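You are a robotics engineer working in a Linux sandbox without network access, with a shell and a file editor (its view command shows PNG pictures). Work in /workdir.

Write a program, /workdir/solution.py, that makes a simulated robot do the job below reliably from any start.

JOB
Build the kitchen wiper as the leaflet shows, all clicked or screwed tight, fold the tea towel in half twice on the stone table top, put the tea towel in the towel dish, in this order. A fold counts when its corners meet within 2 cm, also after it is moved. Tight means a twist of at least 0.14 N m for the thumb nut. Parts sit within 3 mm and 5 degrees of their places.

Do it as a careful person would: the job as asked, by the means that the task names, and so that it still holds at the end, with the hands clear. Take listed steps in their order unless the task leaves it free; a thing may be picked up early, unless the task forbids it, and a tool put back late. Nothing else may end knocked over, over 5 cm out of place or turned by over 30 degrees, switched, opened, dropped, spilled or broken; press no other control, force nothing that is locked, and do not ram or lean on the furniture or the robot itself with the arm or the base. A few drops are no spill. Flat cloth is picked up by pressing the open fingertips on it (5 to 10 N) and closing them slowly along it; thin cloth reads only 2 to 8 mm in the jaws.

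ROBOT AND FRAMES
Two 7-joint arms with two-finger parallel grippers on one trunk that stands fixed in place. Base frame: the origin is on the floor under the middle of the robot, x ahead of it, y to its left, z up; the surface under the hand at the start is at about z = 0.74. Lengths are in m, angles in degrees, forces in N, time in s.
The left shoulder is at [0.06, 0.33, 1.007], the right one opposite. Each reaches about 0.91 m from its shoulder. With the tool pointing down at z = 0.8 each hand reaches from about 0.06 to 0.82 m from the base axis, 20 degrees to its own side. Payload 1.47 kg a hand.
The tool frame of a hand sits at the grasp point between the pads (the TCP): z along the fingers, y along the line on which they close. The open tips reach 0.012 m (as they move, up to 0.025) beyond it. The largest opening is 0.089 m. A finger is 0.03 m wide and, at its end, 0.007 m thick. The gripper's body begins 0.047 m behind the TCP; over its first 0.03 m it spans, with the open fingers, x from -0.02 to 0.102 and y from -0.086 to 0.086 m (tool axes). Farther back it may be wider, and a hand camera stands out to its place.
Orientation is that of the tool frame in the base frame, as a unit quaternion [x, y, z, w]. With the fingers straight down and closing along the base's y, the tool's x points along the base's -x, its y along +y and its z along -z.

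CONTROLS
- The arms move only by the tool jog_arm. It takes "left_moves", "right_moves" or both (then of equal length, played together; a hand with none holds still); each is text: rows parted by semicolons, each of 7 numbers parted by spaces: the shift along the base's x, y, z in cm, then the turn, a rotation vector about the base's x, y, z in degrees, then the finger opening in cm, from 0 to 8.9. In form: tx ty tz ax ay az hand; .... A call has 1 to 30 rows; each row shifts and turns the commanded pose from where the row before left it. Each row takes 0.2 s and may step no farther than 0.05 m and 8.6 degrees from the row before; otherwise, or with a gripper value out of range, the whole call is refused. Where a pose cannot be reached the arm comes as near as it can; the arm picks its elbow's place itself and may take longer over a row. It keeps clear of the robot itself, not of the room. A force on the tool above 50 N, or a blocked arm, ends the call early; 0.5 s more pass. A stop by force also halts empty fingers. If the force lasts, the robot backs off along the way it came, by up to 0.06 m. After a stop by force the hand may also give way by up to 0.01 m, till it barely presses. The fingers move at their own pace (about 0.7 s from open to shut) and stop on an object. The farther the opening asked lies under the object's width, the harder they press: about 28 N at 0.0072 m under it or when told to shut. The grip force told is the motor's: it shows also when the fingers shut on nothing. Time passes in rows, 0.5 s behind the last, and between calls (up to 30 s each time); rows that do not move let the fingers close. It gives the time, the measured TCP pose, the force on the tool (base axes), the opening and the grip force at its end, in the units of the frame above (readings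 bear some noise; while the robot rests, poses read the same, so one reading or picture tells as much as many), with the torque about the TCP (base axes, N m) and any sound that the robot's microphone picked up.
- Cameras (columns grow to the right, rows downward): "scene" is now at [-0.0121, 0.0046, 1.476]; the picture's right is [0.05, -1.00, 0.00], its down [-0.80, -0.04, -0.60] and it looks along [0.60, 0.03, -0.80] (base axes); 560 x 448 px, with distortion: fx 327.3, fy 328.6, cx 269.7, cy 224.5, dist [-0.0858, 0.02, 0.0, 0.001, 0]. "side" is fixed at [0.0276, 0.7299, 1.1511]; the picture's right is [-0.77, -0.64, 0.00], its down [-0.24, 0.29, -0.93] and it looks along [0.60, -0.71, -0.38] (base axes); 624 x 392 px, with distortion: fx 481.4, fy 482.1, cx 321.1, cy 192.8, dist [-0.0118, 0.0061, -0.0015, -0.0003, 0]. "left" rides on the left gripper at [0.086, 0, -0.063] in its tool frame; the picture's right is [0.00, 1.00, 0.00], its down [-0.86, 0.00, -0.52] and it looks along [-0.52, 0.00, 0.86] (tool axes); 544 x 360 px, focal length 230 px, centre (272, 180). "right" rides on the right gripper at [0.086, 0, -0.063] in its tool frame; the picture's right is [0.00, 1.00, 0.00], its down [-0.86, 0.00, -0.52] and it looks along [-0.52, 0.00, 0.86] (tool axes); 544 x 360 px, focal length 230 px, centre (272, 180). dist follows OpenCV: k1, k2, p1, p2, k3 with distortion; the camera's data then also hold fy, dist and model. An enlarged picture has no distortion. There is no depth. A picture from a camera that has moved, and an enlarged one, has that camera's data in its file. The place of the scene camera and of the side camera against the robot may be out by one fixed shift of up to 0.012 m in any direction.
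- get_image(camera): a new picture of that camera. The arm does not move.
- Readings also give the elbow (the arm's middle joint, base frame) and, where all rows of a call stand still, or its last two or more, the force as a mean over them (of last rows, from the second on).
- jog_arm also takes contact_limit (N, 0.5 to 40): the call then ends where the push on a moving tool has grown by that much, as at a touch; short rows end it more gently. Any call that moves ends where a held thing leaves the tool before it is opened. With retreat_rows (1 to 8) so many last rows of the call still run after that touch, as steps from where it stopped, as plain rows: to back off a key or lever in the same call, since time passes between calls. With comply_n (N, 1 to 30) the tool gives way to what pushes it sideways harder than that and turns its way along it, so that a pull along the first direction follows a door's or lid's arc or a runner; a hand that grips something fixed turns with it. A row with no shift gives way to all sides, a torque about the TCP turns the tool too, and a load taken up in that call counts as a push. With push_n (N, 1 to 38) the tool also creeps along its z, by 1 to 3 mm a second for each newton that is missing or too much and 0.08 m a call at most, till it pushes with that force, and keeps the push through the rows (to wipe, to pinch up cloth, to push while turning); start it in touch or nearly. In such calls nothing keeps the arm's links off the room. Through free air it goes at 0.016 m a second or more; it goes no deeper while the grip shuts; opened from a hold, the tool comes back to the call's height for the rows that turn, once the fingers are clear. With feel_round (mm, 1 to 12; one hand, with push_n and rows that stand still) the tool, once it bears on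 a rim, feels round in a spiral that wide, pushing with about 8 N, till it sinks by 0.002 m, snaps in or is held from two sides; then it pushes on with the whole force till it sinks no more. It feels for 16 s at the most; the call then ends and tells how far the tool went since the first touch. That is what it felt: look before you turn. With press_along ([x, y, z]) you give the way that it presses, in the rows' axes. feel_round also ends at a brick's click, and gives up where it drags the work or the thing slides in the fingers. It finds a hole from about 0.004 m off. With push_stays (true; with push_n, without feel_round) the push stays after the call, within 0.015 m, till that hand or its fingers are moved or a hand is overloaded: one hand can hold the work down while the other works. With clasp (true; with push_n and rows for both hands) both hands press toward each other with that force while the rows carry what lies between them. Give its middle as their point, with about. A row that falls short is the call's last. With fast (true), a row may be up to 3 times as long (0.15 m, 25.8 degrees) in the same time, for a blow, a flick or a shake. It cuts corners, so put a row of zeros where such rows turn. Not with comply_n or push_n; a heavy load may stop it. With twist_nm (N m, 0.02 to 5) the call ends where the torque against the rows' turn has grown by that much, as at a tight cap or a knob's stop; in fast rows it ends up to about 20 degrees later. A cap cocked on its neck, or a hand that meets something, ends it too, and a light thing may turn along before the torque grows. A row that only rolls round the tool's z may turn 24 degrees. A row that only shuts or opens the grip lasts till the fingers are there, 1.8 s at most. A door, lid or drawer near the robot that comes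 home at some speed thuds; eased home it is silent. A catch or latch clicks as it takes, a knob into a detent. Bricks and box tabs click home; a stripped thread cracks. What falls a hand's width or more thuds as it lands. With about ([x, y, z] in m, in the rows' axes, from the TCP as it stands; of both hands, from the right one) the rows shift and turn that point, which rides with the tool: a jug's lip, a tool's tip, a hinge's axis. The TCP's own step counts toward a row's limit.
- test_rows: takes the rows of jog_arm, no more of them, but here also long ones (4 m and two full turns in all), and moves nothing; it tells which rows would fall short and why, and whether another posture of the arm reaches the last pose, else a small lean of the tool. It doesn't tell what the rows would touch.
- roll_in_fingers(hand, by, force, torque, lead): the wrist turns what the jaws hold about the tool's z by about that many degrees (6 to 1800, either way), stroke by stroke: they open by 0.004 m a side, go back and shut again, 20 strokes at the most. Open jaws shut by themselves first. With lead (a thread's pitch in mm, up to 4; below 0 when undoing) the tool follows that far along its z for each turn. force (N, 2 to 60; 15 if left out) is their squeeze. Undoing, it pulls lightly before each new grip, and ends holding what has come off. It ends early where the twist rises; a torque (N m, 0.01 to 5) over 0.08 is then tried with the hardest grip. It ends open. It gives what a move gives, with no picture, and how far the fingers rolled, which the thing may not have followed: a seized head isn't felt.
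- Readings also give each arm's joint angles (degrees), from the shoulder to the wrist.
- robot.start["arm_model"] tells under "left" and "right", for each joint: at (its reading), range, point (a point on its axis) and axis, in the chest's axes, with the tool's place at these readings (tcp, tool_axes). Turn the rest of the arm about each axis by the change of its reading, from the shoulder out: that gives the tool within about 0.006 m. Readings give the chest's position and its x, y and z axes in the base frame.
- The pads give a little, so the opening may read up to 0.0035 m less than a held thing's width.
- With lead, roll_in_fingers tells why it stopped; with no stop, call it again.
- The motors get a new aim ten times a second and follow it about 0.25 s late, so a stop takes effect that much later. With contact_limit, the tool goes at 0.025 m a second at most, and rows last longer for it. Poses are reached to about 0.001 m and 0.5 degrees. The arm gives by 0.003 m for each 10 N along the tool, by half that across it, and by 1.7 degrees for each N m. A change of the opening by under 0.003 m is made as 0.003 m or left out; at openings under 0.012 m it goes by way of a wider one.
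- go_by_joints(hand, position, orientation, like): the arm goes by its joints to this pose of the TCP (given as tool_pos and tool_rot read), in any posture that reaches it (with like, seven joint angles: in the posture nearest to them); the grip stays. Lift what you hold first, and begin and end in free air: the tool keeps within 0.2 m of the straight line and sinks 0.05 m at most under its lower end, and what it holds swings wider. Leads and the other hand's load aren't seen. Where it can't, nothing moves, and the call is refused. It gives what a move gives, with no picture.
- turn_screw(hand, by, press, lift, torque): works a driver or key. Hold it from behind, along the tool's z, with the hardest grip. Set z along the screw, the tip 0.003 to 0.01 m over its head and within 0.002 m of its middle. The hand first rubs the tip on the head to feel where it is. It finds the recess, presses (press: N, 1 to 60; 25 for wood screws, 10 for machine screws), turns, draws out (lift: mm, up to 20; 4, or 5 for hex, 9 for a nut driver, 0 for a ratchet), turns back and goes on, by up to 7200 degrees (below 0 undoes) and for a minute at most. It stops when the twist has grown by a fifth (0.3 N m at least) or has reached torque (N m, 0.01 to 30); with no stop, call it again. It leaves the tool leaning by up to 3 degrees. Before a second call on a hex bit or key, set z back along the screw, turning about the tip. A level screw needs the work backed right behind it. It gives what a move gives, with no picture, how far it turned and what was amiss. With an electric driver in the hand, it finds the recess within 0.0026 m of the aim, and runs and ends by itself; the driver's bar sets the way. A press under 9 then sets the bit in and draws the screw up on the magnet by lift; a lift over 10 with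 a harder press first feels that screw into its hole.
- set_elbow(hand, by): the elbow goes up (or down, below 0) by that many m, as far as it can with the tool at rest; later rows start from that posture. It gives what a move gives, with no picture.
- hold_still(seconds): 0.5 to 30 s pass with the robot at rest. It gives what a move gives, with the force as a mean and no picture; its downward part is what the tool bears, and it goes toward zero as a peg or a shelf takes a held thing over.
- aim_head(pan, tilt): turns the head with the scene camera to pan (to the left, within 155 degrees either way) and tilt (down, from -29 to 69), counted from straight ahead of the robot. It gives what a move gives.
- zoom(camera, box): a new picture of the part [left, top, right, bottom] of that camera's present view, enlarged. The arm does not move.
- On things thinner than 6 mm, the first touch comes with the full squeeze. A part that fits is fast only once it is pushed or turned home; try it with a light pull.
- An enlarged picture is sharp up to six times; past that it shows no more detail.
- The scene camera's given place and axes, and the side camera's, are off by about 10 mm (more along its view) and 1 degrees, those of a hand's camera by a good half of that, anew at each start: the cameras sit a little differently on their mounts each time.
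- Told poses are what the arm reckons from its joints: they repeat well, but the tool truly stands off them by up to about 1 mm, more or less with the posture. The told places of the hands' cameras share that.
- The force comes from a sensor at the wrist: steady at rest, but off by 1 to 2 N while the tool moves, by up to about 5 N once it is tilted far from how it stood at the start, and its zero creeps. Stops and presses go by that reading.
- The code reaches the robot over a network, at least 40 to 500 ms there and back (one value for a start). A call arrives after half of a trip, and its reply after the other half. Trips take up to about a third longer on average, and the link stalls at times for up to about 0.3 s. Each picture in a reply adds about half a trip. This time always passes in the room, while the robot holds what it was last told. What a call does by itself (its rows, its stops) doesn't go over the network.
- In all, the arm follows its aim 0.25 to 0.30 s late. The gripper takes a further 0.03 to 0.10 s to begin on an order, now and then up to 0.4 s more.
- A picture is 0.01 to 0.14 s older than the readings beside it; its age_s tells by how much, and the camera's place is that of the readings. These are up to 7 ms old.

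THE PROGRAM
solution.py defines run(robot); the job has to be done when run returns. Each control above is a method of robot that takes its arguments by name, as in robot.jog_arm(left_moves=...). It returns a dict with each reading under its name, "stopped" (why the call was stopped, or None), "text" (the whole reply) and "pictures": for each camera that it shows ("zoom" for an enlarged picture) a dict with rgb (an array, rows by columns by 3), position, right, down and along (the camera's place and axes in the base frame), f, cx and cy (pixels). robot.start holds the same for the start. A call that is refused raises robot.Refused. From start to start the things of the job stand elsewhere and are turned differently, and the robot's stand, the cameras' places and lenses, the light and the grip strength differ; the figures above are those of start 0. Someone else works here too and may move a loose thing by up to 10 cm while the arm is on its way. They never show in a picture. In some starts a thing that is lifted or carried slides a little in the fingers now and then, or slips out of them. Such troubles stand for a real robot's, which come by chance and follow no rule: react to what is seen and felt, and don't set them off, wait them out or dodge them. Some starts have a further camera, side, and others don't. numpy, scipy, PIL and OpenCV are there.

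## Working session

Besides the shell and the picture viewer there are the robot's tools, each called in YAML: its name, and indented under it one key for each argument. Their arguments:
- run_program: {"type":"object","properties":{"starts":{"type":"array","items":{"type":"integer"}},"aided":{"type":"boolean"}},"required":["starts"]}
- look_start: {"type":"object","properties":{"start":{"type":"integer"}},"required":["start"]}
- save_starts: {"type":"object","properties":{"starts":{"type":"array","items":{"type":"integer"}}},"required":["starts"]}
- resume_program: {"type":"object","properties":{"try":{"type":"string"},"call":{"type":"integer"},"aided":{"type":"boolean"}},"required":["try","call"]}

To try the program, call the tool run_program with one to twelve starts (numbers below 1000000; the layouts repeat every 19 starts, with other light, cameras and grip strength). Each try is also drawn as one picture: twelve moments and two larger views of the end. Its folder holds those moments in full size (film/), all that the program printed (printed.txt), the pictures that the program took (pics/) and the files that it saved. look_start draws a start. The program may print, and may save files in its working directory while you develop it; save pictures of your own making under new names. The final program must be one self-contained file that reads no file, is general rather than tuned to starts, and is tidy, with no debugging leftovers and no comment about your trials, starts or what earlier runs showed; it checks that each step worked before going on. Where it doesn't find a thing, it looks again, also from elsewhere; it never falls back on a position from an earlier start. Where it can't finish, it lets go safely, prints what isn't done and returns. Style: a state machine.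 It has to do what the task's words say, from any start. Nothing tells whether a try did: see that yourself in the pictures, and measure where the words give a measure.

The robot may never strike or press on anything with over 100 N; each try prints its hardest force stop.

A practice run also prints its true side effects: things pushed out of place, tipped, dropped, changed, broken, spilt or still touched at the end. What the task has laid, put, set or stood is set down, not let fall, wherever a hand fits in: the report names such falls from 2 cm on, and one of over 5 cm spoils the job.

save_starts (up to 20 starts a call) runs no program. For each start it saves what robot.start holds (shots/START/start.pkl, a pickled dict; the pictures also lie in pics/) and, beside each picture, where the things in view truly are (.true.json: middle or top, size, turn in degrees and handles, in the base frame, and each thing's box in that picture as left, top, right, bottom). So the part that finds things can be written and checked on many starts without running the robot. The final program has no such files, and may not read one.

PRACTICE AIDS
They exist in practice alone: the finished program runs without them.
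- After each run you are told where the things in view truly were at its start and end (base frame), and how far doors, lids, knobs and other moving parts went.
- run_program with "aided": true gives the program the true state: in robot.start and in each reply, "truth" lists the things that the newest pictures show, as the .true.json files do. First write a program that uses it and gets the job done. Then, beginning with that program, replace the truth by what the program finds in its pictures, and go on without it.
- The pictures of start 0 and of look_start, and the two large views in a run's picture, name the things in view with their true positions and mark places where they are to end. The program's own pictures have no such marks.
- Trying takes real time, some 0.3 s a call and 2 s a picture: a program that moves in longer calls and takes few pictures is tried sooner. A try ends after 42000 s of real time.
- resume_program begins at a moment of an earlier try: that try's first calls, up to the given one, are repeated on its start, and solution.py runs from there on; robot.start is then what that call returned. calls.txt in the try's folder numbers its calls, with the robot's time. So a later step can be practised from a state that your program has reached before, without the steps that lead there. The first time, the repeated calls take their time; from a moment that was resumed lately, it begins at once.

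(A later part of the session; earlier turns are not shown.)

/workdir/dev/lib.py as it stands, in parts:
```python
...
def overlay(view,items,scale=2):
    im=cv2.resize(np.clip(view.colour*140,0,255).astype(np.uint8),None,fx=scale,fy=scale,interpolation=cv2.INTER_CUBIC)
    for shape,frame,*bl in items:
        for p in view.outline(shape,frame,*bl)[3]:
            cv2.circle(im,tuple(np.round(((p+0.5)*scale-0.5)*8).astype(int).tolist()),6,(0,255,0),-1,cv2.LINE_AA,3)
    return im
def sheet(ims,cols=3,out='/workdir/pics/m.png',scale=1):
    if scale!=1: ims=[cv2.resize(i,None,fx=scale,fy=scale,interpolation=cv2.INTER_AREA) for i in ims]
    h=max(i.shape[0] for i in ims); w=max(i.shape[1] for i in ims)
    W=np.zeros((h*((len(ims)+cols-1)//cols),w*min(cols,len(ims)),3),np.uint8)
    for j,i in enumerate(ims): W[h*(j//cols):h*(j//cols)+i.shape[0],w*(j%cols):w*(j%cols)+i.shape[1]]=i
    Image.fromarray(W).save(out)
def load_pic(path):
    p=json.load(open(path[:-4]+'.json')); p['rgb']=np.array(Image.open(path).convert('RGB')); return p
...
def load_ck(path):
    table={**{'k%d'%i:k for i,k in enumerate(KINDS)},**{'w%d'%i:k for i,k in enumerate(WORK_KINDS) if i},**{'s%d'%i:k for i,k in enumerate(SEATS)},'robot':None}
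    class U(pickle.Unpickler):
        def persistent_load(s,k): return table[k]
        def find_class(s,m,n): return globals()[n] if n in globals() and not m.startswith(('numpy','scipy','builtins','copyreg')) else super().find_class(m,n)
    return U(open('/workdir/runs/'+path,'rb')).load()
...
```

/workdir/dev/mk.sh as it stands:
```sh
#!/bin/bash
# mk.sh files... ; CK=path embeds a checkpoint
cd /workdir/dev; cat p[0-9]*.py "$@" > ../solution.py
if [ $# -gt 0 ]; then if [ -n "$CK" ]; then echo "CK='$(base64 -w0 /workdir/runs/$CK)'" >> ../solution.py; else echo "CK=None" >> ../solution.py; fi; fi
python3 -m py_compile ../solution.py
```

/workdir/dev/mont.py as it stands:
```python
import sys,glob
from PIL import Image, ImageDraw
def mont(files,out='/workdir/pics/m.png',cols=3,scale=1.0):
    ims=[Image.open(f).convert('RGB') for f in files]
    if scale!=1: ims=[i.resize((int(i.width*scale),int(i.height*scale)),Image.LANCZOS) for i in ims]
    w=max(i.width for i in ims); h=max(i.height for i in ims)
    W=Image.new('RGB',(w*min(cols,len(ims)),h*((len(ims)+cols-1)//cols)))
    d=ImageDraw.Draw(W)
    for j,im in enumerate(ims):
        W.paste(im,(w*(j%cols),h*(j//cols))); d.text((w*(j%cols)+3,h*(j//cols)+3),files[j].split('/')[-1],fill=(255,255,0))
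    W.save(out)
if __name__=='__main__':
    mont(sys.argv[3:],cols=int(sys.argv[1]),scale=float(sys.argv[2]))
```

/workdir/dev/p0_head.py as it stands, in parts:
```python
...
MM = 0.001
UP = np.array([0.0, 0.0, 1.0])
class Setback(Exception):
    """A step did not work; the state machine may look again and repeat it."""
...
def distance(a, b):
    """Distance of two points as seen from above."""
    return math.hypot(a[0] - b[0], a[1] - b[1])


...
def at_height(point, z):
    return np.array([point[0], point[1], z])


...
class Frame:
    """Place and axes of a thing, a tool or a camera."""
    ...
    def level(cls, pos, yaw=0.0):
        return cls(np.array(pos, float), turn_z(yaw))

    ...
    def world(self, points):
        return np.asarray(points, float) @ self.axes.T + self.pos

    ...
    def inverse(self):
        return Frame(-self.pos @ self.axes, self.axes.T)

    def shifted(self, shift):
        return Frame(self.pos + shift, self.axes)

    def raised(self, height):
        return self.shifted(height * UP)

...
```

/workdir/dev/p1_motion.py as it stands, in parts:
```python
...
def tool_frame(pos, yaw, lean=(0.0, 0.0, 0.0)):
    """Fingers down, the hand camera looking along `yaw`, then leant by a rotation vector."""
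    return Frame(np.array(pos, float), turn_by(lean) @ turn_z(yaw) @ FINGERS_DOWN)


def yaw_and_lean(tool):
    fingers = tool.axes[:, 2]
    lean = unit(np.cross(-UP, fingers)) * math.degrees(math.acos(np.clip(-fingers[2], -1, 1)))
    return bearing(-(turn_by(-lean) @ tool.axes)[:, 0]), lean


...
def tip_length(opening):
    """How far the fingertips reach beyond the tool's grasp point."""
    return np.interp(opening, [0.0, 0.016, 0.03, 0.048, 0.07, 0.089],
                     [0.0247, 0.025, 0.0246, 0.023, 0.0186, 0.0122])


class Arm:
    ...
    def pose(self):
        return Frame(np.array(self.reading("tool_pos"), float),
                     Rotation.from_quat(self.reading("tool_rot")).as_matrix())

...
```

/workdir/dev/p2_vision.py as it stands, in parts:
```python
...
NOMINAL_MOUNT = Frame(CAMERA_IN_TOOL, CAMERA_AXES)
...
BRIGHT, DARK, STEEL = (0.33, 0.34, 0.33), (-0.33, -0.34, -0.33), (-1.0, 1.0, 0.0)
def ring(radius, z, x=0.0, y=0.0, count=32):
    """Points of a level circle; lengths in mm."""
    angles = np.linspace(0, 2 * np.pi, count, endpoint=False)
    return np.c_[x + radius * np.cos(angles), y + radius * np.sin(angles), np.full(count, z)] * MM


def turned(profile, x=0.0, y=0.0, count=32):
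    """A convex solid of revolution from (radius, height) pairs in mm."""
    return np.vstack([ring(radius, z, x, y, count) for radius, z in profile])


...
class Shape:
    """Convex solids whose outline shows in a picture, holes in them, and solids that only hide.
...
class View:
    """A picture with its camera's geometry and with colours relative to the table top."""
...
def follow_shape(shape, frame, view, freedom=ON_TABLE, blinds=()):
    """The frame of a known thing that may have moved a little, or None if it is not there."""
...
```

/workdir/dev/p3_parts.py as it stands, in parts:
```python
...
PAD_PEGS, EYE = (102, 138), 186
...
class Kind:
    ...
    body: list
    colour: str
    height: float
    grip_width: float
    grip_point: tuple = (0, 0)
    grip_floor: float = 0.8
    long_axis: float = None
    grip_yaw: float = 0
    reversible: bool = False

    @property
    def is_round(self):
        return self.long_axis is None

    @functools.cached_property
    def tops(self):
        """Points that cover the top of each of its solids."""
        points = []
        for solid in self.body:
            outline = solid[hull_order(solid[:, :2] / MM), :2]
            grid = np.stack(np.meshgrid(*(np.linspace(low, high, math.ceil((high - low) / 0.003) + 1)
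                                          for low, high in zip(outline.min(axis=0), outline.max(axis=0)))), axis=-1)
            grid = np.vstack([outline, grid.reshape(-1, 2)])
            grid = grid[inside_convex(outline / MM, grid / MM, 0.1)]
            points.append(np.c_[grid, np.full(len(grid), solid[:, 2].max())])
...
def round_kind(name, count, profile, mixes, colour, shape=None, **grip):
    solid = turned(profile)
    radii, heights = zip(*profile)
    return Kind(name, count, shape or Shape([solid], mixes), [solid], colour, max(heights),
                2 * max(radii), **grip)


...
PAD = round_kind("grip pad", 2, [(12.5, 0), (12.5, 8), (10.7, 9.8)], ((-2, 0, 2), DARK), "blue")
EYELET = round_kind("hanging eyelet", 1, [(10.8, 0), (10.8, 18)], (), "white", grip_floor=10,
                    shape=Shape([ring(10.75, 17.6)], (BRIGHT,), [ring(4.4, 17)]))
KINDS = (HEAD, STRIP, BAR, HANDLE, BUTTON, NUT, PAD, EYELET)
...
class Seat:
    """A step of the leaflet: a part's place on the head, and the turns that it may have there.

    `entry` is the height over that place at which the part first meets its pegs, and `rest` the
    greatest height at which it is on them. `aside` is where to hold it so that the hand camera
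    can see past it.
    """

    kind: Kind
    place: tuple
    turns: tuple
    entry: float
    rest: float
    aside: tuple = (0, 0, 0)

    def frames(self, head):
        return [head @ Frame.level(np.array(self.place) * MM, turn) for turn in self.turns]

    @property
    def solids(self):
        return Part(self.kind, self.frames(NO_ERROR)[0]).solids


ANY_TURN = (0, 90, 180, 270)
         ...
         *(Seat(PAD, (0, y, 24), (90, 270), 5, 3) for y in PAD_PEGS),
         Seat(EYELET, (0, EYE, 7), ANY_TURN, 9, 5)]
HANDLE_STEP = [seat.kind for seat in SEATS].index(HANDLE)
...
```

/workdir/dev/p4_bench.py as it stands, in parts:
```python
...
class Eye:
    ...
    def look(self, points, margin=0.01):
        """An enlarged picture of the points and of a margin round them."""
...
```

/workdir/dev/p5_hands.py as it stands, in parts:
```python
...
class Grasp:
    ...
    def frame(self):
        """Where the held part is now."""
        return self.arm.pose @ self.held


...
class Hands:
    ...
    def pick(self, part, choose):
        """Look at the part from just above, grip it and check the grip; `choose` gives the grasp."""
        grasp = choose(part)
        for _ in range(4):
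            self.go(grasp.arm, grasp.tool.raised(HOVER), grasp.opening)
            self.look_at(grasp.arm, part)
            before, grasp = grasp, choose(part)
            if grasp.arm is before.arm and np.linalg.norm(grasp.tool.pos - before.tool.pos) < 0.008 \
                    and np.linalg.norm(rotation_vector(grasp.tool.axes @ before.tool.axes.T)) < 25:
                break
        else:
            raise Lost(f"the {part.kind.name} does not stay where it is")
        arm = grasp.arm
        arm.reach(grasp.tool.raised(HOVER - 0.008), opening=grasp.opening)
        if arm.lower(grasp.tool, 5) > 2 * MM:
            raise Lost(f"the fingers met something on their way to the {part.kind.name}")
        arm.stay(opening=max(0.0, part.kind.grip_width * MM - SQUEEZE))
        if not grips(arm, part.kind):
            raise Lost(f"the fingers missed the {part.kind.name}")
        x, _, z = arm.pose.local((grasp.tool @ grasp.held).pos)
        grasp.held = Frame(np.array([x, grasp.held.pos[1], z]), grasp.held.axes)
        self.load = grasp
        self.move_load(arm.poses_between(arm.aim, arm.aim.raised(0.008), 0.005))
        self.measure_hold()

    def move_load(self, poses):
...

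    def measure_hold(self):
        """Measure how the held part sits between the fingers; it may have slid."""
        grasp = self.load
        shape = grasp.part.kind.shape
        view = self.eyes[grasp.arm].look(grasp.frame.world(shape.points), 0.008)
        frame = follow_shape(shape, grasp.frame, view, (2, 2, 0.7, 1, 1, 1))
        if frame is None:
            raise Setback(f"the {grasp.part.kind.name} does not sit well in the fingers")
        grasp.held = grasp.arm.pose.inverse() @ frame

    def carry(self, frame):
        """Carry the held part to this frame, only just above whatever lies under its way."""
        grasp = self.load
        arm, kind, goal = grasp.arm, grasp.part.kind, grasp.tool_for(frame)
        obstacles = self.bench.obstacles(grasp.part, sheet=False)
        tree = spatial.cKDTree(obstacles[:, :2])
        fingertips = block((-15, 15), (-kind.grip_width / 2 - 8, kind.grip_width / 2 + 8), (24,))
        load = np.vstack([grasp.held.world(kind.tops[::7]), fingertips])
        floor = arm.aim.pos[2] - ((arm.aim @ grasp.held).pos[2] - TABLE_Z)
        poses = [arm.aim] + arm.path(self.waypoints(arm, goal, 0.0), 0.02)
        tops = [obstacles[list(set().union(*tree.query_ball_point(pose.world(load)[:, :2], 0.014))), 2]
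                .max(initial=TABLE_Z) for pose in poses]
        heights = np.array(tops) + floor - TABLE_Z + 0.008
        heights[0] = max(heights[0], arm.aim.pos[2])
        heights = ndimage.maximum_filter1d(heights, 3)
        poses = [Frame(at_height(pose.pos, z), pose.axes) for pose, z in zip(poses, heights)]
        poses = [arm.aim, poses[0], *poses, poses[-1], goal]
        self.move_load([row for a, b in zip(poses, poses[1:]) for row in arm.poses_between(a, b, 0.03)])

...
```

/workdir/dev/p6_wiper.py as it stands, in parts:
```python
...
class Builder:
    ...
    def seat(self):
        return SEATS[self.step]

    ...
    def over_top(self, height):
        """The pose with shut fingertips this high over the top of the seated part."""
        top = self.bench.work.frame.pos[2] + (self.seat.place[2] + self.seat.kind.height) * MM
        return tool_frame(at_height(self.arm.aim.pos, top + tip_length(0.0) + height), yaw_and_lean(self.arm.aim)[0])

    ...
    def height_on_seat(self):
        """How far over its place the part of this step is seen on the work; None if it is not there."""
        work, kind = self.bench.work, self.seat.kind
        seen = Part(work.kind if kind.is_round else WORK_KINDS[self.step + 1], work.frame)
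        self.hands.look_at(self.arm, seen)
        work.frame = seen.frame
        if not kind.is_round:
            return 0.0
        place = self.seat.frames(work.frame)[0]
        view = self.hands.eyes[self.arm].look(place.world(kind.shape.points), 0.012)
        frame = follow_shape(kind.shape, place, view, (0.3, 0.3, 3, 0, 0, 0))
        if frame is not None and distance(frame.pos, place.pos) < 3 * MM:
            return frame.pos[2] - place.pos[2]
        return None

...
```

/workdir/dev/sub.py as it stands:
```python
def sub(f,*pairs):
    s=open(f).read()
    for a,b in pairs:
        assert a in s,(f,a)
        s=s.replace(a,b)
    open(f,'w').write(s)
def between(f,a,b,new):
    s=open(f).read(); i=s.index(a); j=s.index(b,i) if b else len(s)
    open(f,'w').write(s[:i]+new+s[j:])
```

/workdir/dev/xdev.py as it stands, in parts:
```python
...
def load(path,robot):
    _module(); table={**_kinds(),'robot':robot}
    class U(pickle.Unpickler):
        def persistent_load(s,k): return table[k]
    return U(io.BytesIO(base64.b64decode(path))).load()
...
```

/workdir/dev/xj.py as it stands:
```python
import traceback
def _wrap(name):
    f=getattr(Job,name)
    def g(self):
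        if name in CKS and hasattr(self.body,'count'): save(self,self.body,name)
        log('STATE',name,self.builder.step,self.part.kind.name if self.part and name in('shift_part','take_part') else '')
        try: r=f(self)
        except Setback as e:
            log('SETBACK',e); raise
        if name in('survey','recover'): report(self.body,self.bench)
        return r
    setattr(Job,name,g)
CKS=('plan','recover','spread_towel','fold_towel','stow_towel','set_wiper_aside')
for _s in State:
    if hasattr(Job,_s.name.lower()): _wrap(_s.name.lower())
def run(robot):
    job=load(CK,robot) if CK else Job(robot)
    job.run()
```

View /workdir/pics/m.png

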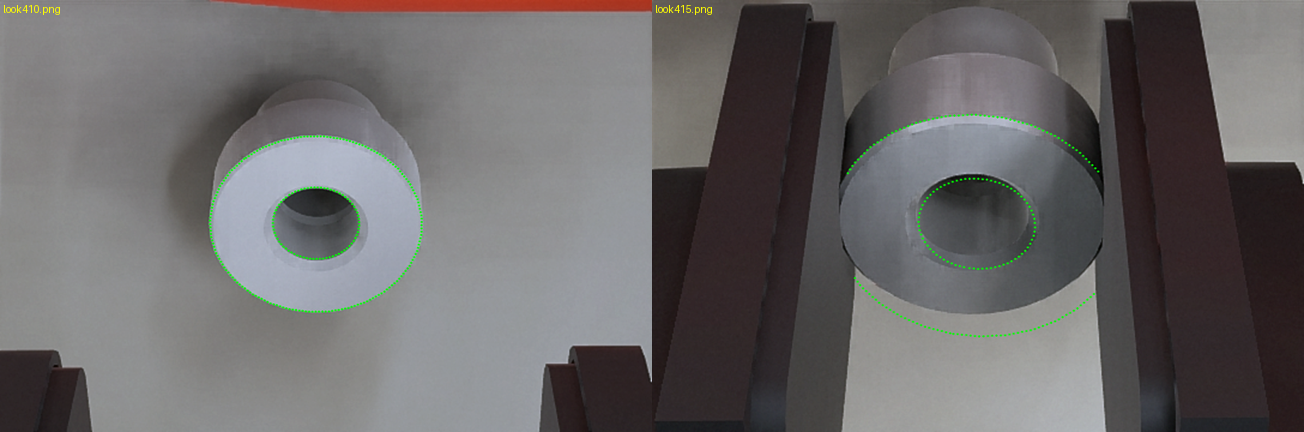

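```bash
cd /workdir/dev; cat lib.py sub.py; ls ../runs/022_start16/pics | grep -E '^41[0-6]'; ls ../runs/022_start16/ck* | tail -20 | xargs -n1 basename | tr '\n' ' '
```

```text
import glob,os,pickle,json,sys
_d=os.path.dirname(os.path.abspath(__file__))
for _f in sorted(glob.glob(_d+'/p[0-9]*.py')):
    exec(compile(open(_f).read(),_f,'exec'))
np.set_printoptions(precision=4,suppress=True,linewidth=170)
from PIL import Image
def overlay(view,items,scale=2):
    im=cv2.resize(np.clip(view.colour*140,0,255).astype(np.uint8),None,fx=scale,fy=scale,interpolation=cv2.INTER_CUBIC)
    for shape,frame,*bl in items:
        for p in view.outline(shape,frame,*bl)[3]:
            cv2.circle(im,tuple(np.round(((p+0.5)*scale-0.5)*8).astype(int).tolist()),6,(0,255,0),-1,cv2.LINE_AA,3)
    return im
def sheet(ims,cols=3,out='/workdir/pics/m.png',scale=1):
    if scale!=1: ims=[cv2.resize(i,None,fx=scale,fy=scale,interpolation=cv2.INTER_AREA) for i in ims]
    h=max(i.shape[0] for i in ims); w=max(i.shape[1] for i in ims)
    W=np.zeros((h*((len(ims)+cols-1)//cols),w*min(cols,len(ims)),3),np.uint8)
    for j,i in enumerate(ims): W[h*(j//cols):h*(j//cols)+i.shape[0],w*(j%cols):w*(j%cols)+i.shape[1]]=i
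    Image.fromarray(W).save(out)
def load_pic(path):
    p=json.load(open(path[:-4]+'.json')); p['rgb']=np.array(Image.open(path).convert('RGB')); return p
def true_things(s):
    th={}
    for f in sorted(glob.glob(f'/workdir/shots/{s%19}/pics/*.true.json')):
        for t in json.load(open(f))['things']: th[(t['name'],tuple(t.get('centre',t.get('top'))))]=t
    return list(th.values())
def true_frame(t):
    f=Frame.level(at_height(t['centre'],0.74),t['yaw'])
    o={'rubber strip':4,'wiper handle':-93.75}.get(t['name'],0)
    return Frame(f.world([0,o*MM,0]),f.axes)
log=print
def load_ck(path):
    table={**{'k%d'%i:k for i,k in enumerate(KINDS)},**{'w%d'%i:k for i,k in enumerate(WORK_KINDS) if i},**{'s%d'%i:k for i,k in enumerate(SEATS)},'robot':None}
    class U(pickle.Unpickler):
        def persistent_load(s,k): return table[k]
        def find_class(s,m,n): return globals()[n] if n in globals() and not m.startswith(('numpy','scipy','builtins','copyreg')) else super().find_class(m,n)
    return U(open('/workdir/runs/'+path,'rb')).load()
def draw(*a): pass
COUNT=[0]
def sub(f,*pairs):
    s=open(f).read()
    for a,b in pairs:
        assert a in s,(f,a)
        s=s.replace(a,b)
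    open(f,'w').write(s)
def between(f,a,b,new):
    s=open(f).read(); i=s.index(a); j=s.index(b,i) if b else len(s)
    open(f,'w').write(s[:i]+new+s[j:])
ck0058.pkl ck0062.pkl ck0079.pkl ck0090.pkl ck0108.pkl ck0128.pkl ck0156.pkl ck0183.pkl ck0211.pkl ck0229.pkl ck0319.pkl ck0408.pkl ck0419.pkl ck0446.pkl ck0480.pkl ck0514.pkl ck0549.pkl ck0584.pkl ck0619.pkl ck0649.pkl 
```

```bash
cd /workdir/runs; ls 022_start16/pics | wc -l; ls 022_start16/pics | grep png | sed -n '100,125p' | tr '\n' ' '; sed -n '408,416p' 022_start16/calls.txt | cut -c1-150; cat 022_start16/pics/707_zoom.json
```

```text
482
472_zoom.png 473_zoom.png 493_zoom.png 494_zoom.png 495_zoom.png 497_zoom.png 498_zoom.png 499_zoom.png 501_zoom.png 502_zoom.png 503_zoom.png 505_zoom.png 506_zoom.png 507_zoom.png 511_zoom.png 512_zoom.png 513_zoom.png 516_zoom.png 517_zoom.png 518_zoom.png 520_zoom.png 521_zoom.png 522_zoom.png 525_zoom.png 526_zoom.png 528_zoom.png 408 711.9 s zoom
409 718.3 s jog_arm
410 718.5 s zoom
411 719.8 s jog_arm
412 722.2 s jog_arm
413 724.2 s jog_arm
414 725.4 s jog_arm
415 725.7 s zoom
416 730.0 s jog_arm
{"position": [0.5393, 0.1218, 0.8729], "right": [-0.9842, -0.177, 0.0036], "down": [-0.1494, 0.8416, 0.5191], "along": [-0.0949, 0.5102, -0.8548], "f": 343.5, "cx": 272.0, "cy": 91.1, "age_s": 0.039}
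```

```bash
cd /workdir/dev; cat > t_e.py <<'E'
from lib import *
job=load_ck('022_start16/ck0408.pkl'); eye=job.hands.eyes[job.body.left]
fs=[]
for f in sorted(glob.glob('/workdir/runs/022_start16/pics/*zoom.png')):
    p=json.load(open(f[:-4]+'.json'))
    v=Frame(np.array(p['position']),np.array([p[a] for a in('right','down','along')]).T)@NOMINAL_MOUNT.inverse()
    if distance(v.pos,[0.5587,0.2212])<0.004: print(f,v.pos,p['f']); fs.append(f)
print([ (p.kind.name,p.frame.pos) for p in job.bench.parts])
E
python3 t_e.py
```

```text
/workdir/runs/022_start16/pics/453_zoom.png [0.5583 0.2217 0.8211] 1357.3
/workdir/runs/022_start16/pics/458_zoom.png [0.5597 0.222  0.7834] 1335.4
[('grip pad', array([0.5618, 0.1056, 0.74  ])), ('grip pad', array([ 0.6201, -0.0409,  0.74  ])), ('hanging eyelet', array([0.5582, 0.2213, 0.74  ]))]
```

```bash
cd /workdir/dev; cat > t_e.py <<'E'
from lib import *
job=load_ck('022_start16/ck0408.pkl'); eye=job.hands.eyes[job.body.left]
v1=View(load_pic('/workdir/runs/022_start16/pics/453_zoom.png'),eye.error,0.0348,None)
v2=View(load_pic('/workdir/runs/022_start16/pics/458_zoom.png'),eye.error,0.0216,None)
f1=follow_shape(EYELET.shape,Frame.level([0.5582,0.2213,0.74]),v1)
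f2=f1.shifted(v2.tool.pos-np.array([0.5591,0.2213,0.7755]))
for r,z in ((7.6,9),):
  sh=Shape([turned([(10.8,z),(10.8,17.4),(10.2,18)]),turned([(r-0.6,0),(r,0.8),(r,z)])],(BRIGHT,DARK,STEEL))
  g=follow_shape(sh,f2,v2,(2,2,0,0,0,0)); g1=follow_shape(sh,f1,v1,(2,2,0,0,0,0))
  sheet([overlay(v1,[(sh,f1)]),overlay(v2,[(sh,g)])],2,scale=0.7)
E
python3 t_e.py
```

```text
  follow 1.0 1 1.0 [0.4637 0.4234 0.    ] [ 0.   0.  -0.6]
  follow 0.95 1 0.95 [0.1048 0.0411 0.    ] [0. 0. 0.]
  follow 0.94 1 0.94 [-0.0423  0.1346  0.    ] [0. 0. 0.]
```

View /workdir/pics/m.png

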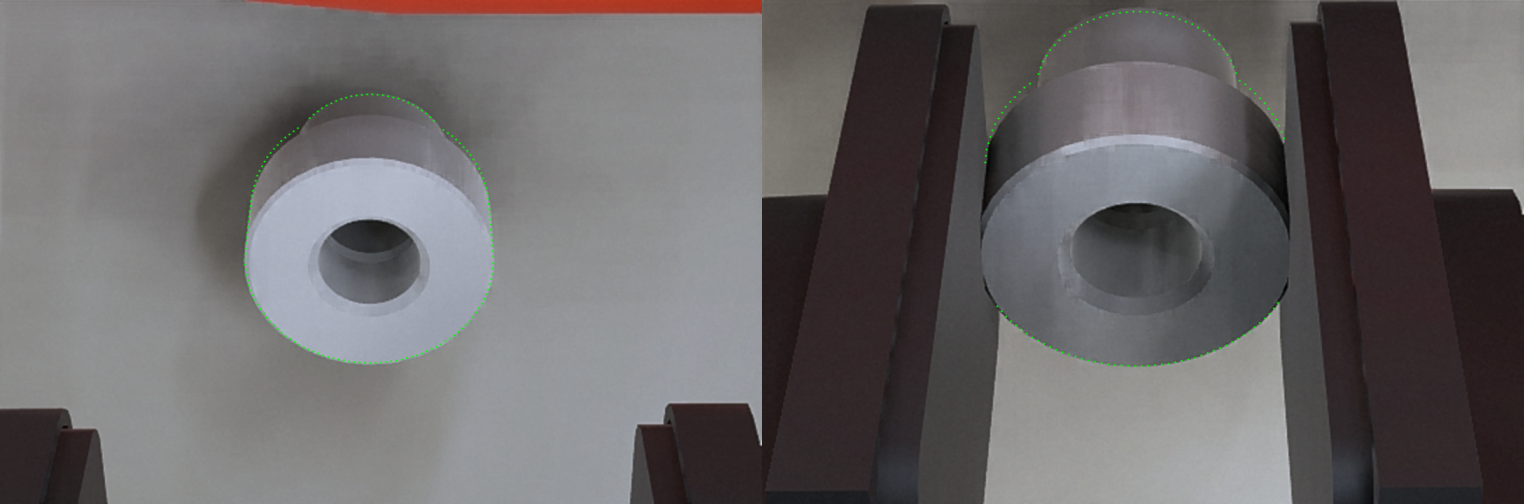

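```bash
cd /workdir/dev; python3 - <<'E'
from sub import *
sub('p3_parts.py',
("""    reversible: bool = False

    @property""","""    reversible: bool = False
    shaded_shape: Shape = None

    @property
    def close_shape(self):
        \"\"\"Its look in the shade of the hand.\"\"\"
        return self.shaded_shape or self.shape

    @property"""),
("""EYELET = round_kind("hanging eyelet", 1, [(10.8, 0), (10.8, 18)], (), "white", grip_floor=10,
                    shape=Shape([ring(10.75, 17.6)], (BRIGHT,), [ring(4.4, 17)]))""",
"""EYELET_SOLIDS = [turned([(7, 0), (7.6, 0.8), (7.6, 10)]), turned([(10.8, 10), (10.8, 17.4), (10.2, 18)])]
EYELET = round_kind("hanging eyelet", 1, [(10.8, 0), (10.8, 18)], (), "white", grip_floor=11.5,
                    shape=Shape([ring(10.75, 17.6)], (BRIGHT,), [ring(4.4, 17)]),
                    shaded_shape=Shape(EYELET_SOLIDS, (BRIGHT, DARK, STEEL)))"""),
("Seat(EYELET, (0, EYE, 7), ANY_TURN, 9, 5)","Seat(EYELET, (0, EYE, 6), ANY_TURN, 10, 5)"))
between('p5_hands.py','    def measure_hold(self):','    def carry(self','''    def measure_hold(self):
        """Measure how the held part sits between the fingers; it may have slid.

        A round part looks the same whether it has slid down or sideways, so it is gripped anew then.
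        """
        grasp = self.load
        kind = grasp.part.kind
        view = self.eyes[grasp.arm].look(grasp.frame.world(kind.close_shape.points), 0.008)
        freedom = (2, 2, 0, 0, 0, 0) if kind.is_round else (2, 2, 0.7, 1, 1, 1)
        frame = follow_shape(kind.close_shape, grasp.frame, view, freedom)
        if frame is None or (kind.is_round and distance(frame.pos, grasp.frame.pos) > 2 * MM):
            raise Setback(f"the {kind.name} does not sit well in the fingers")
        grasp.held = grasp.arm.pose.inverse() @ frame

''')
sub('p6_wiper.py',("""        view = self.hands.eyes[self.arm].look(place.world(kind.shape.points), 0.012)
        frame = follow_shape(kind.shape, place""","""        view = self.hands.eyes[self.arm].look(place.world(kind.close_shape.points), 0.012)
        frame = follow_shape(kind.close_shape, place"""))
E
cd ../runs; for s in 16 2 3 8 7 13; do echo $s $(grep -B1 "STATE plan 9" 022_start$s/log.txt | head -1); done
cd ../dev; CK=022_start16/ck0408.pkl ./mk.sh xdev.py xj.py
```

```text
16 CHECKPOINT 408 plan
2 CHECKPOINT 468 plan
3 CHECKPOINT 393 plan
8 CHECKPOINT 407 plan
7 CHECKPOINT 378 plan
13 CHECKPOINT 474 plan
```

resume_program:
  try: "022_start16"
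  call: 408
  aided: true

```text
start 16: the program ran to its end; ended at 1406 s after 450 calls; force stops 0; side effects: wiper eyelet is still touched; picture: runs/023_start16/film.png
truly, at the start (base frame, m): wiper head middle [0.45, 0.135, 0.757], turned -90.0 degrees; rubber strip middle [0.38, 0.081, 0.746], turned -83.0 degrees; clamp bar middle [0.63, 0.113, 0.744], turned -94.0 degrees; wiper handle middle [0.503, 0.353, 0.754], turned -90.0 degrees; black button middle [0.355, 0.54, 0.745], turned -107.0 degrees; black button middle [0.357, 0.403, 0.745], turned 57.0 degrees; black button middle [0.556, 0.456, 0.745], turned 22.0 degrees; black button middle [0.388, 0.476, 0.745], turned 69.0 degrees; thumb nut middle [0.349, 0.28, 0.746], turned 142.0 degrees; thumb nut middle [0.514, 0.075, 0.746], turned 85.0 degrees; grip pad middle [0.621, -0.039, 0.745], turned 74.0 degrees; grip pad middle [0.562, 0.107, 0.745], turned 92.0 degrees; hanging eyelet middle [0.559, 0.222, 0.749], turned 80.0 degrees; tea towel middle [0.545, -0.135, 0.755], its own corners [[0.497, -0.034, 0.741], [0.465, -0.105, 0.741], [0.609, -0.286, 0.741], [0.666, -0.107, 0.741]], 41% lying open; stone table top top [0.64, 0.0, 0.74], turned -90.0 degrees; towel dish top [0.495, -0.45, 0.744], turned -111.0 degrees
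truly, at the end (base frame, m): wiper head middle [0.423, 0.156, 0.757], turned -80.0 degrees; rubber strip middle [0.419, 0.155, 0.753], turned -81.0 degrees; clamp bar middle [0.423, 0.156, 0.755], turned -80.0 degrees; wiper handle middle [0.515, 0.173, 0.755], turned -79.0 degrees; black button middle [0.441, 0.049, 0.765], turned -168.0 degrees; black button middle [0.412, 0.223, 0.765], turned 36.0 degrees; black button middle [0.405, 0.262, 0.765], turned 11.0 degrees; black button middle [0.434, 0.089, 0.765], turned 28.0 degrees; thumb nut middle [0.427, 0.132, 0.77], turned 120.0 degrees; thumb nut middle [0.419, 0.179, 0.77], turned 109.0 degrees; grip pad middle [0.559, 0.181, 0.769], turned 94.0 degrees; grip pad middle [0.523, 0.174, 0.769], turned 103.0 degrees; hanging eyelet middle [0.606, 0.19, 0.781], turned 83.0 degrees; tea towel middle [0.545, -0.135, 0.755], its own corners [[0.497, -0.034, 0.741], [0.465, -0.105, 0.741], [0.609, -0.286, 0.741], [0.666, -0.107, 0.741]], 41% lying open; stone table top top [0.64, 0.0, 0.74], turned -90.0 degrees; towel dish top [0.495, -0.45, 0.744], turned -111.0 degrees
Setback in FIT_PART: the hanging eyelet does not go on.
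Setback in FIT_PART: the hanging eyelet does not go on.
Setback in FIT_PART: the hanging eyelet does not go on.
Setback in FIT_PART: the hanging eyelet does not go on.
Setback in FIT_PART: the hanging eyelet does not go on.
Setback in FIT_PART: the hanging eyelet does not go on.
Setback in FIT_PART: the hanging eyelet does not go on.
GIVE_UP
```

```bash
cd /workdir/runs; grep -v zoom 023_start16/log.txt | awk '/STATE plan 9/{f=1} f' | grep -E "STATE|off|left|pushed|top|pressed|SETBACK|follow|snap" | head -70 | cut -c1-170
```

```text
STATE plan 9 
STATE shift_part 9 hanging eyelet
  follow 1.0 1 1.0 [0.5288 0.2071 0.    ] [ 0.   0.  -0.1]
  follow 0.96 1 0.96 [0.2778 0.1488 0.    ] [0. 0. 0.]
STATE plan 9 
STATE take_part 9 grip pad
  follow 1.0 1 1.0 [-0.0007  0.8629  0.    ] [ 0.   0.  -3.4]
  follow 0.94 1 0.94 [0.3129 0.598  0.    ] [0. 0. 0.]
STATE fit_part 9 
  follow 0.96 1 0.96 [-0.5347  0.8205  0.    ] [0. 0. 0.]
  follow 0.97 1 0.97 [-0.1574  0.0488  0.    ] [0. 0. 0.]
  off [1.0851 0.219  8.6007] [-0.0287  0.3427  0.1692]
433 t755.0 jog_ l 5 {'contact_limit': 5} [0.5269 0.1731 0.791 ] y-170.4 l0.3 F [-1.   0.3  1. ] Tz 0.03 g 0.0249 27.8 stopped in row 5 (left hand): TOUCH
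  left [0.3851 0.019  1.2007]
  pushed [ 0.5851 -0.181   0.8007]
STATE press_part 9 
440 t765.2 jog_ l 6 {'contact_limit': 4} [0.5283 0.1731 0.7994] y-170.4 l0.2 F [-0.8  0.5  0.9] Tz 0.03 g 0.0 22.3 stopped in row 6 (left hand): TOUCH
  top 0.9000000000000145
442 t768.0 jog_ l 3 {'push_n': 22} [0.5278 0.1731 0.7981] y-170.4 l0.4 F [-4.4  3.5 20.2] Tz 0.01 g 0.0 21.8 heard: snap
  pressed 22 True -0.39999999999995595
STATE check_part 9 
  follow 0.92 1 0.92 [0.5988 0.7945 0.    ] [ 0.   0.  -0.9]
  follow 1.0 1 1.0 [-0.2131 -0.2208  0.4025] [0. 0. 0.]
STATE plan 10 
STATE take_part 10 grip pad
  follow 1.0 1 1.0 [0.4512 1.4081 0.    ] [ 0.  0. -1.]
  follow 0.94 1 0.94 [ 0.0188 -0.5954  0.    ] [0. 0. 0.]
STATE fit_part 10 
  follow 0.97 1 0.97 [-0.4157 -0.8704  0.    ] [0.  0.  0.3]
  follow 0.97 1 0.97 [-0.4249  0.6878  0.    ] [0. 0. 0.]
  off [-0.5729 -0.3685  7.8004] [-0.     -0.      0.0513]
  left [ 0.0271 -0.4685  0.7004]
  pushed [ 0.2271 -0.3685  0.6004]
STATE press_part 10 
467 t802.7 jog_ l 6 {'contact_limit': 4} [0.5634 0.177  0.7996] y-170.9 l0.2 F [-0.5  0.2  1.5] Tz 0.04 g 0.0 21.9 stopped in row 6 (left hand): TOUCH
  top 1.0999999999999925
469 t805.5 jog_ l 3 {'push_n': 22} [0.5629 0.1768 0.798 ] y-170.9 l0.4 F [-5.1  1.4 20.4] Tz 0.05 g 0.0 21.7 heard: snap
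  pressed 22 True -0.49999999999994493
STATE check_part 10 
  follow 0.93 1 0.93 [ 0.2662 -0.0847  0.    ] [0.  0.  0.2]
  follow 1.0 1 1.0 [ 0.0316 -0.0935  0.506 ] [0. 0. 0.]
STATE plan 11 
STATE take_part 11 hanging eyelet
  follow 1.0 1 1.0 [-0.4114 -0.1773  0.    ] [0.  0.  3.3]
  follow 0.69 6 0.39 [ 4.7472 -2.003   0.    ] [0. 0. 0.]
STATE fit_part 11 
  follow 1.0 1 1.0 [-0.4436 -0.9076  0.    ] [0.  0.  0.3]
  follow 0.99 1 0.99 [-0.2513  0.2884  0.    ] [0. 0. 0.]
  off [ 0.438   0.0692 13.4078] [ 0.3425  0.0284 -0.0806]
487 t828.6 jog_ l 8 {'contact_limit': 5} [0.611  0.1867 0.7889] y-170.6 l0.3 F [-0.3  0.4  1. ] Tz 0.04 g 0.0207 27.1 stopped in row 7 (left hand): TOUCH
  left [0.338  0.4692 5.7078]
  pushed [0.238  0.3692 5.6078]
  follow 1.0 1 1.0 [-0.1004  0.2903  0.    ] [0.  0.  0.1]
  follow 0.99 1 0.99 [-0.0548  0.1206  0.    ] [0. 0. 0.]
  off [-0.0605  0.1581 13.6081] [ 0.3521 -0.0854 -0.4146]
497 t841.5 jog_ l 8 {'contact_limit': 5} [0.6108 0.1862 0.7889] y-170.8 l0.3 F [-0.3  0.3  0.9] Tz 0.04 g 0.0207 27.4 stopped in row 7 (left hand): TOUCH
  left [ 0.2395 -0.5419  5.7081]
  pushed [ 0.3395 -0.5419  5.3081]
  follow 1.0 1 1.0 [ 0.178  -0.4684  0.    ] [0.  0.  0.2]
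  follow 0.99 1 0.99 [ 0.4685 -0.015   0.    ] [0. 0. 0.]
  off [ 0.4508  0.8965 13.6071] [-0.1044 -0.124   0.4008]
507 t854.2 jog_ l 8 {'contact_limit': 5} [0.6099 0.1874 0.7891] y-169.8 l0.2 F [0.  0.1 0.7] Tz 0.04 g 0.0207 27.8 stopped in row 7 (left hand): TOUCH
  left [-0.2492  0.3965  5.9071]
  pushed [-0.1492  0.2965  5.4071]
SETBACK the hanging eyelet does not go on
STATE recover 11 
512 t864.6 jog_ l 3 {'contact_limit': 4} [0.5635 0.2645 0.7803] y-169.8 l0.0 F [-0.3  0.2  0.1] Tz 0.04 g 0.0204 27.5 stopped in row 3 (left hand): TOUCH
STATE plan 11 
STATE take_part 11 hanging eyelet
  follow 1.0 1 1.0 [-0.1334  0.0387  0.    ] [0.  0.  2.3]
```

```bash
cd /workdir/dev; python3 - <<'E'
from sub import *
sub('p3_parts.py',
("""can see past it.
    \"\"\"""","""can see past it, and `press_at` where the fingers can press on it without meeting the handle.
    \"\"\""""),
("""    aside: tuple = (0, 0, 0)
""","""    aside: tuple = (0, 0, 0)
    press_at: tuple = (0, 0, 0)
"""),
("Seat(EYELET, (0, EYE, 6), ANY_TURN, 10, 5)","Seat(EYELET, (0, EYE, 6), (90, 270), 10, 7.5, press_at=(0, 6, 0))"))
sub('p5_hands.py',("""arm.aim.raised(0.008), 0.005))
        self.measure_hold()""","""arm.aim.raised(0.008), 0.005))
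        if not part.kind.is_round:
            self.measure_hold()"""))
sub('p6_wiper.py',("""        top = self.bench.work.frame.pos[2] + (self.seat.place[2] + self.seat.kind.height) * MM
        return tool_frame(at_height(self.arm.aim.pos, top + tip_length(0.0) + height), yaw_and_lean(self.arm.aim)[0])""",
"""        top = self.bench.work.frame.world((np.add(self.seat.place, self.seat.press_at) + self.seat.kind.height * UP) * MM)
        return tool_frame(top + (tip_length(0.0) + height) * UP, yaw_and_lean(self.arm.aim)[0])"""))
E
grep -B1 "STATE plan 11" ../runs/023_start16/log.txt | head -1; ls ../runs/023_start16/ck* | head -5
```

```text
CHECKPOINT 473 plan
../runs/023_start16/ck0408.pkl
../runs/023_start16/ck0419.pkl
../runs/023_start16/ck0446.pkl
../runs/023_start16/ck0473.pkl
../runs/023_start16/ck0510.pkl
```

```bash
cd /workdir/dev; CK=023_start16/ck0473.pkl ./mk.sh xdev.py xj.py
```

```text
(no output)
```

resume_program:
  try: "023_start16"
  call: 473
  aided: true

```text
start 16: the program ran to its end; ended at 842 s after 25 calls; force stops 0; side effects: none; picture: runs/024_start16/film.png
truly, at the start (base frame, m): wiper head middle [0.45, 0.135, 0.757], turned -90.0 degrees; rubber strip middle [0.38, 0.081, 0.746], turned -83.0 degrees; clamp bar middle [0.63, 0.113, 0.744], turned -94.0 degrees; wiper handle middle [0.503, 0.353, 0.754], turned -90.0 degrees; black button middle [0.355, 0.54, 0.745], turned -107.0 degrees; black button middle [0.357, 0.403, 0.745], turned 57.0 degrees; black button middle [0.556, 0.456, 0.745], turned 22.0 degrees; black button middle [0.388, 0.476, 0.745], turned 69.0 degrees; thumb nut middle [0.349, 0.28, 0.746], turned 142.0 degrees; thumb nut middle [0.514, 0.075, 0.746], turned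 85.0 degrees; grip pad middle [0.621, -0.039, 0.745], turned 74.0 degrees; grip pad middle [0.562, 0.107, 0.745], turned 92.0 degrees; hanging eyelet middle [0.559, 0.222, 0.749], turned 80.0 degrees; tea towel middle [0.545, -0.135, 0.755], its own corners [[0.497, -0.034, 0.741], [0.465, -0.105, 0.741], [0.609, -0.286, 0.741], [0.666, -0.107, 0.741]], 41% lying open; stone table top top [0.64, 0.0, 0.74], turned -90.0 degrees; towel dish top [0.495, -0.45, 0.744], turned -111.0 degrees
truly, at the end (base frame, m): wiper head middle [0.427, 0.155, 0.757], turned -80.0 degrees; rubber strip middle [0.423, 0.154, 0.753], turned -80.0 degrees; clamp bar middle [0.427, 0.155, 0.755], turned -80.0 degrees; wiper handle middle [0.519, 0.172, 0.755], turned -79.0 degrees; black button middle [0.445, 0.049, 0.765], turned -168.0 degrees; black button middle [0.415, 0.222, 0.765], turned 36.0 degrees; black button middle [0.409, 0.262, 0.765], turned 12.0 degrees; black button middle [0.438, 0.088, 0.765], turned 28.0 degrees; thumb nut middle [0.431, 0.131, 0.77], turned 120.0 degrees; thumb nut middle [0.423, 0.179, 0.77], turned 109.0 degrees; grip pad middle [0.562, 0.181, 0.769], turned 90.0 degrees; grip pad middle [0.527, 0.174, 0.769], turned 103.0 degrees; hanging eyelet middle [0.61, 0.19, 0.756], turned 86.0 degrees; tea towel middle [0.545, -0.135, 0.755], its own corners [[0.497, -0.034, 0.741], [0.465, -0.105, 0.741], [0.609, -0.286, 0.741], [0.666, -0.107, 0.741]], 41% lying open; stone table top top [0.64, 0.0, 0.74], turned -90.0 degrees; towel dish top [0.495, -0.45, 0.744], turned -111.0 degrees
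DONE
```

```bash
cd /workdir/runs; grep -v zoom 024_start16/log.txt | cut -c1-170 | head -50
```

```text
CHECKPOINT 473 plan
STATE plan 11 
STATE take_part 11 hanging eyelet
474 t810.6 jog_ l 4  [0.5625 0.2649 0.8215] y-170.1 l0.3 F [-0.1  0.3 -0.2] Tz 0.04 g 0.0348 0.1 
  follow 1.0 1 1.0 [-0.4675 -0.1136  0.    ] [0.  0.  4.8]
476 t812.3 jog_ l 1  [0.5619 0.2646 0.814 ] y-170.1 l0.3 F [ 0.   0.2 -0.4] Tz 0.04 g 0.0348 0.1 
477 t814.7 jog_ l 8 {'contact_limit': 5} [0.5626 0.2652 0.776 ] y-170.0 l0.4 F [ 0.1  0.1 -0.3] Tz 0.04 g 0.0348 0.1 
478 t816.4 jog_ l 1  [0.5625 0.2649 0.776 ] y-170.0 l0.5 F [-0.3  0.3 -0.2] Tz 0.04 g 0.0207 27.3 
479 t817.6 jog_ l 2  [0.5622 0.2649 0.7836] y-170.1 l0.5 F [-0.3  0.2 -0.1] Tz 0.03 g 0.0207 27.9 
STATE fit_part 11 
480 t821.2 jog_ l 14  [0.611  0.1857 0.804 ] y-170.7 l0.3 F [-0.4  0.2  0. ] Tz 0.04 g 0.0207 27.4 
  follow 0.86 1 0.86 [-0.5939 -0.1079  0.    ] [ 0.   0.  -0.1]
  follow 1.0 1 1.0 [-0.4353  0.2884  0.    ] [0. 0. 0.]
483 t823.1 jog_ l 1  [0.611  0.1859 0.802 ] y-170.6 l0.3 F [-0.2  0.3 -0.1] Tz 0.04 g 0.0207 27.5 
484 t824.3 jog_ l 2  [0.6098 0.1847 0.7945] y-171.2 l0.4 F [ 0.   0.3 -0.1] Tz 0.04 g 0.0207 27.2 
485 t825.3 jog_ l 1  [0.611  0.1865 0.7948] y-170.6 l0.5 F [-0.1  0.3  0.1] Tz 0.04 g 0.0207 27.3 
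  off [ 0.8165  1.0485 12.7958] [-0.1503  0.4478  0.3725]
486 t827.4 jog_ l 8 {'contact_limit': 5} [0.6113 0.1862 0.7889] y-170.6 l0.5 F [-0.1  0.2  0.9] Tz 0.04 g 0.0207 27.3 stopped in row 6 (left hand): TOUCH
  left [1.1165 0.7485 6.8958]
487 t828.8 jog_ l 3 {'push_n': 10} [0.6113 0.1862 0.7885] y-170.6 l0.3 F [-0.9  1.6  9.5] Tz 0.02 g 0.0207 27.3 
  pushed [1.1165 0.7485 6.4958]
488 t830.4 jog_ l 1  [0.6111 0.1862 0.789 ] y-170.6 l0.5 F [-0.4  0.3  0.7] Tz 0.04 g 0.0279 0.0 
489 t831.6 jog_ l 1  [0.6089 0.1864 0.8123] y-170.6 l0.5 F [-0.1  0.2 -0.3] Tz 0.03 g 0.0279 0.1 
490 t832.5 jog_ l 1  [0.6117 0.1864 0.8189] y-170.6 l0.5 F [-0.2  0.2 -0.5] Tz 0.03 g 0.0279 0.1 
STATE press_part 11 
491 t833.5 jog_ l 1  [0.6157 0.1867 0.8029] y-170.6 l0.2 F [-0.1  0.4 -0.1] Tz 0.04 g 0.0279 0.0 
492 t835.1 jog_ l 1  [0.6155 0.1868 0.8028] y-170.6 l0.2 F [ 0.   0.4 -0.3] Tz 0.04 g 0.0 22.6 
493 t837.3 jog_ l 6 {'contact_limit': 4} [0.6161 0.1863 0.7899] y-170.6 l0.2 F [-0.3  0.5  0.6] Tz 0.03 g 0.0 22.6 stopped in row 6 (left hand): TOUCH
  top 1.1999999999999815
494 t838.8 jog_ l 3 {'push_n': 14} [0.6159 0.1864 0.7883] y-170.7 l0.3 F [-3.5  1.9 13.3] Tz 0.03 g 0.0 22.3 heard: snap
  pressed 14 True -0.39999999999995595
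495 t839.8 jog_ l 1  [0.6136 0.1878 0.809 ] y-170.7 l0.2 F [ 0.1  0.3 -0.1] Tz 0.04 g 0.0 22.7 
496 t840.7 jog_ l 1  [0.616  0.1861 0.8193] y-170.7 l0.6 F [ 0.2  0.7 -0.3] Tz 0.04 g 0.0 22.9 
STATE check_part 11 
  follow 0.86 6 0.86 [ 0.2904 -0.2344  0.    ] [0.  0.  1.3]
  follow 0.77 6 0.7 [-36.281    0.8364 -50.7471] [0. 0. 0.]
CHECKPOINT 498 plan
STATE plan 12 
```

```bash
cd /workdir
cd runs; grep -B7 "SETBACK the wiper is no" 022_start13/log.txt | cut -c1-170; grep -B22 "SETBACK the rubber strip does" 022_start2/log.txt | grep -v zoom| cut -c1-170;  grep -B8 "SETBACK the fingers met" 022_start16/log.txt | cut -c1-170
```

```text
STATE fit_part 8 
334 t496.1 jog_ l 21  [0.561  0.1677 0.811 ] y-162.5 l0.2 F [-0.3 -0.4 -0.6] Tz 0.01 g 0.0204 22.6 
335 zoom left [0, 0, 505, 334]
  follow 0.57 6 0.59 [ 0.5259 -0.0305  0.    ] [0.  0.  0.1]
336 zoom left [0, 0, 299, 252]
337 zoom left [245, 0, 544, 252]
338 zoom left [120, 119, 424, 360]
SETBACK the wiper is no longer where it was
--
STATE fit_part 8 
367 t547.3 jog_ l 21  [0.5621 0.1678 0.8123] y-161.6 l0.4 F [ 0.1 -0.2 -0.7] Tz 0.0 g 0.022 22.6 
368 zoom left [0, 0, 501, 332]
  follow 0.57 6 0.56 [0.1801 0.1317 0.    ] [ 0.   0.  -0.4]
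369 zoom left [0, 0, 299, 252]
370 zoom left [245, 0, 544, 252]
371 zoom left [120, 119, 424, 360]
SETBACK the wiper is no longer where it was
87 t161.0 jog_ l 1  [0.5008 0.0543 0.8067] y82.4 l2.9 F [ 0.2  0.  -1. ] Tz 0.0 g 0.0041 25.9 
  off [-0.2097  0.1482 29.9831] [-0.0869 -0.0002 -0.1737]
88 t162.6 jog_ l 16 {'contact_limit': 5} [0.501  0.0542 0.8027] y82.4 l2.9 F [ 0.3 -0.2 -1. ] Tz 0.01 g 0.0041 25.8 stopped in row 5 (left hand): TOUCH
  left [-0.0097  0.0482 25.9831]
89 t163.8 jog_ l 3 {'push_n': 10} [0.5009 0.0551 0.7899] y82.4 l2.9 F [ 0.3 -0.2 -0.8] Tz 0.03 g 0.0041 26.0 
  pushed [-0.1097  0.9482 13.1831]
90 t164.6 jog_ l 1  [0.5004 0.0547 0.81  ] y82.4 l2.9 F [ 0.1  0.3 -1. ] Tz 0.01 g 0.0041 26.0 
91 t167.3 jog_ l 10  [0.4532 0.0603 0.8156] y82.8 l2.9 F [ 0.1 -0.1 -1. ] Tz 0.01 g 0.0041 25.8 
  follow 1.0 1 1.0 [0.4438 0.702  0.    ] [ 0.   0.  -0.3]
93 t169.8 jog_ l 9  [0.5019 0.0547 0.8156] y82.3 l2.8 F [ 0.   0.1 -0.9] Tz 0.0 g 0.0041 26.1 
  follow 0.97 1 0.97 [ 0.317   0.1951 -0.8955] [-0.3 -0.  -0.1]
95 t170.8 jog_ l 1  [0.5012 0.0547 0.8142] y82.3 l2.9 F [ 0.3 -0.2 -1.1] Tz 0.01 g 0.0041 26.1 
96 t171.9 jog_ l 2  [0.5012 0.0549 0.8081] y82.3 l2.8 F [ 0.3 -0.2 -1. ] Tz 0.01 g 0.0041 25.9 
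97 t172.7 jog_ l 1  [0.5013 0.0538 0.8079] y82.9 l3.4 F [ 0.5  0.4 -1. ] Tz 0.01 g 0.0041 25.9 
  off [ 0.1583 -0.6699 30.3057] [ 0.0027 -0.4555  0.5616]
98 t175.1 jog_ l 16 {'contact_limit': 5} [0.5015 0.0542 0.7946] y82.6 l3.2 F [ 0.2  0.6 -1.1] Tz 0.0 g 0.0041 25.9 stopped in row 9 (left hand): TOUCH
  left [ 0.3583 -0.2699 17.0057]
99 t176.3 jog_ l 3 {'push_n': 10} [0.501  0.0543 0.7823] y82.6 l3.1 F [ 0.4  0.2 -1.1] Tz 0.01 g 0.0041 26.0 
  pushed [-0.1417 -0.1699  4.7057]
100 t177.2 jog_ l 1  [0.5007 0.0548 0.8021] y82.6 l3.2 F [ 0.3  0.3 -1.1] Tz 0.0 g 0.0041 25.4 
SETBACK the rubber strip does not go on
CHECKPOINT 58 plan
STATE plan 1 
STATE take_part 1 clamp bar
59 t125.8 jog_ l 9  [0.6291 0.1121 0.8101] y85.9 l0.3 F [-0.6 -0.1  0. ] Tz 0.01 g 0.042 0.2 
60 zoom left [34, 0, 493, 303]
  follow 1.0 1 1.0 [0.5794 0.6578 0.    ] [0. 0. 0.]
61 t127.3 jog_ l 1  [0.6299 0.1131 0.8027] y85.9 l0.3 F [-0.3  0.1 -0.1] Tz 0.01 g 0.042 0.1 
62 t129.8 jog_ l 8 {'contact_limit': 5} [0.6302 0.1125 0.7716] y85.9 l0.1 F [-0.4  0.2  0.2] Tz 0.01 g 0.042 0.1 stopped in row 8 (left hand): TOUCH
SETBACK the fingers met something on their way to the clamp bar
```

```bash
cd /workdir/runs; python3 ../dev/mont.py 2 0.9 022_start13/look335.png 022_start13/look368.png; grep -h "follow 0.[5-7]" 022*/log.txt | wc -l
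```

```text
23
```

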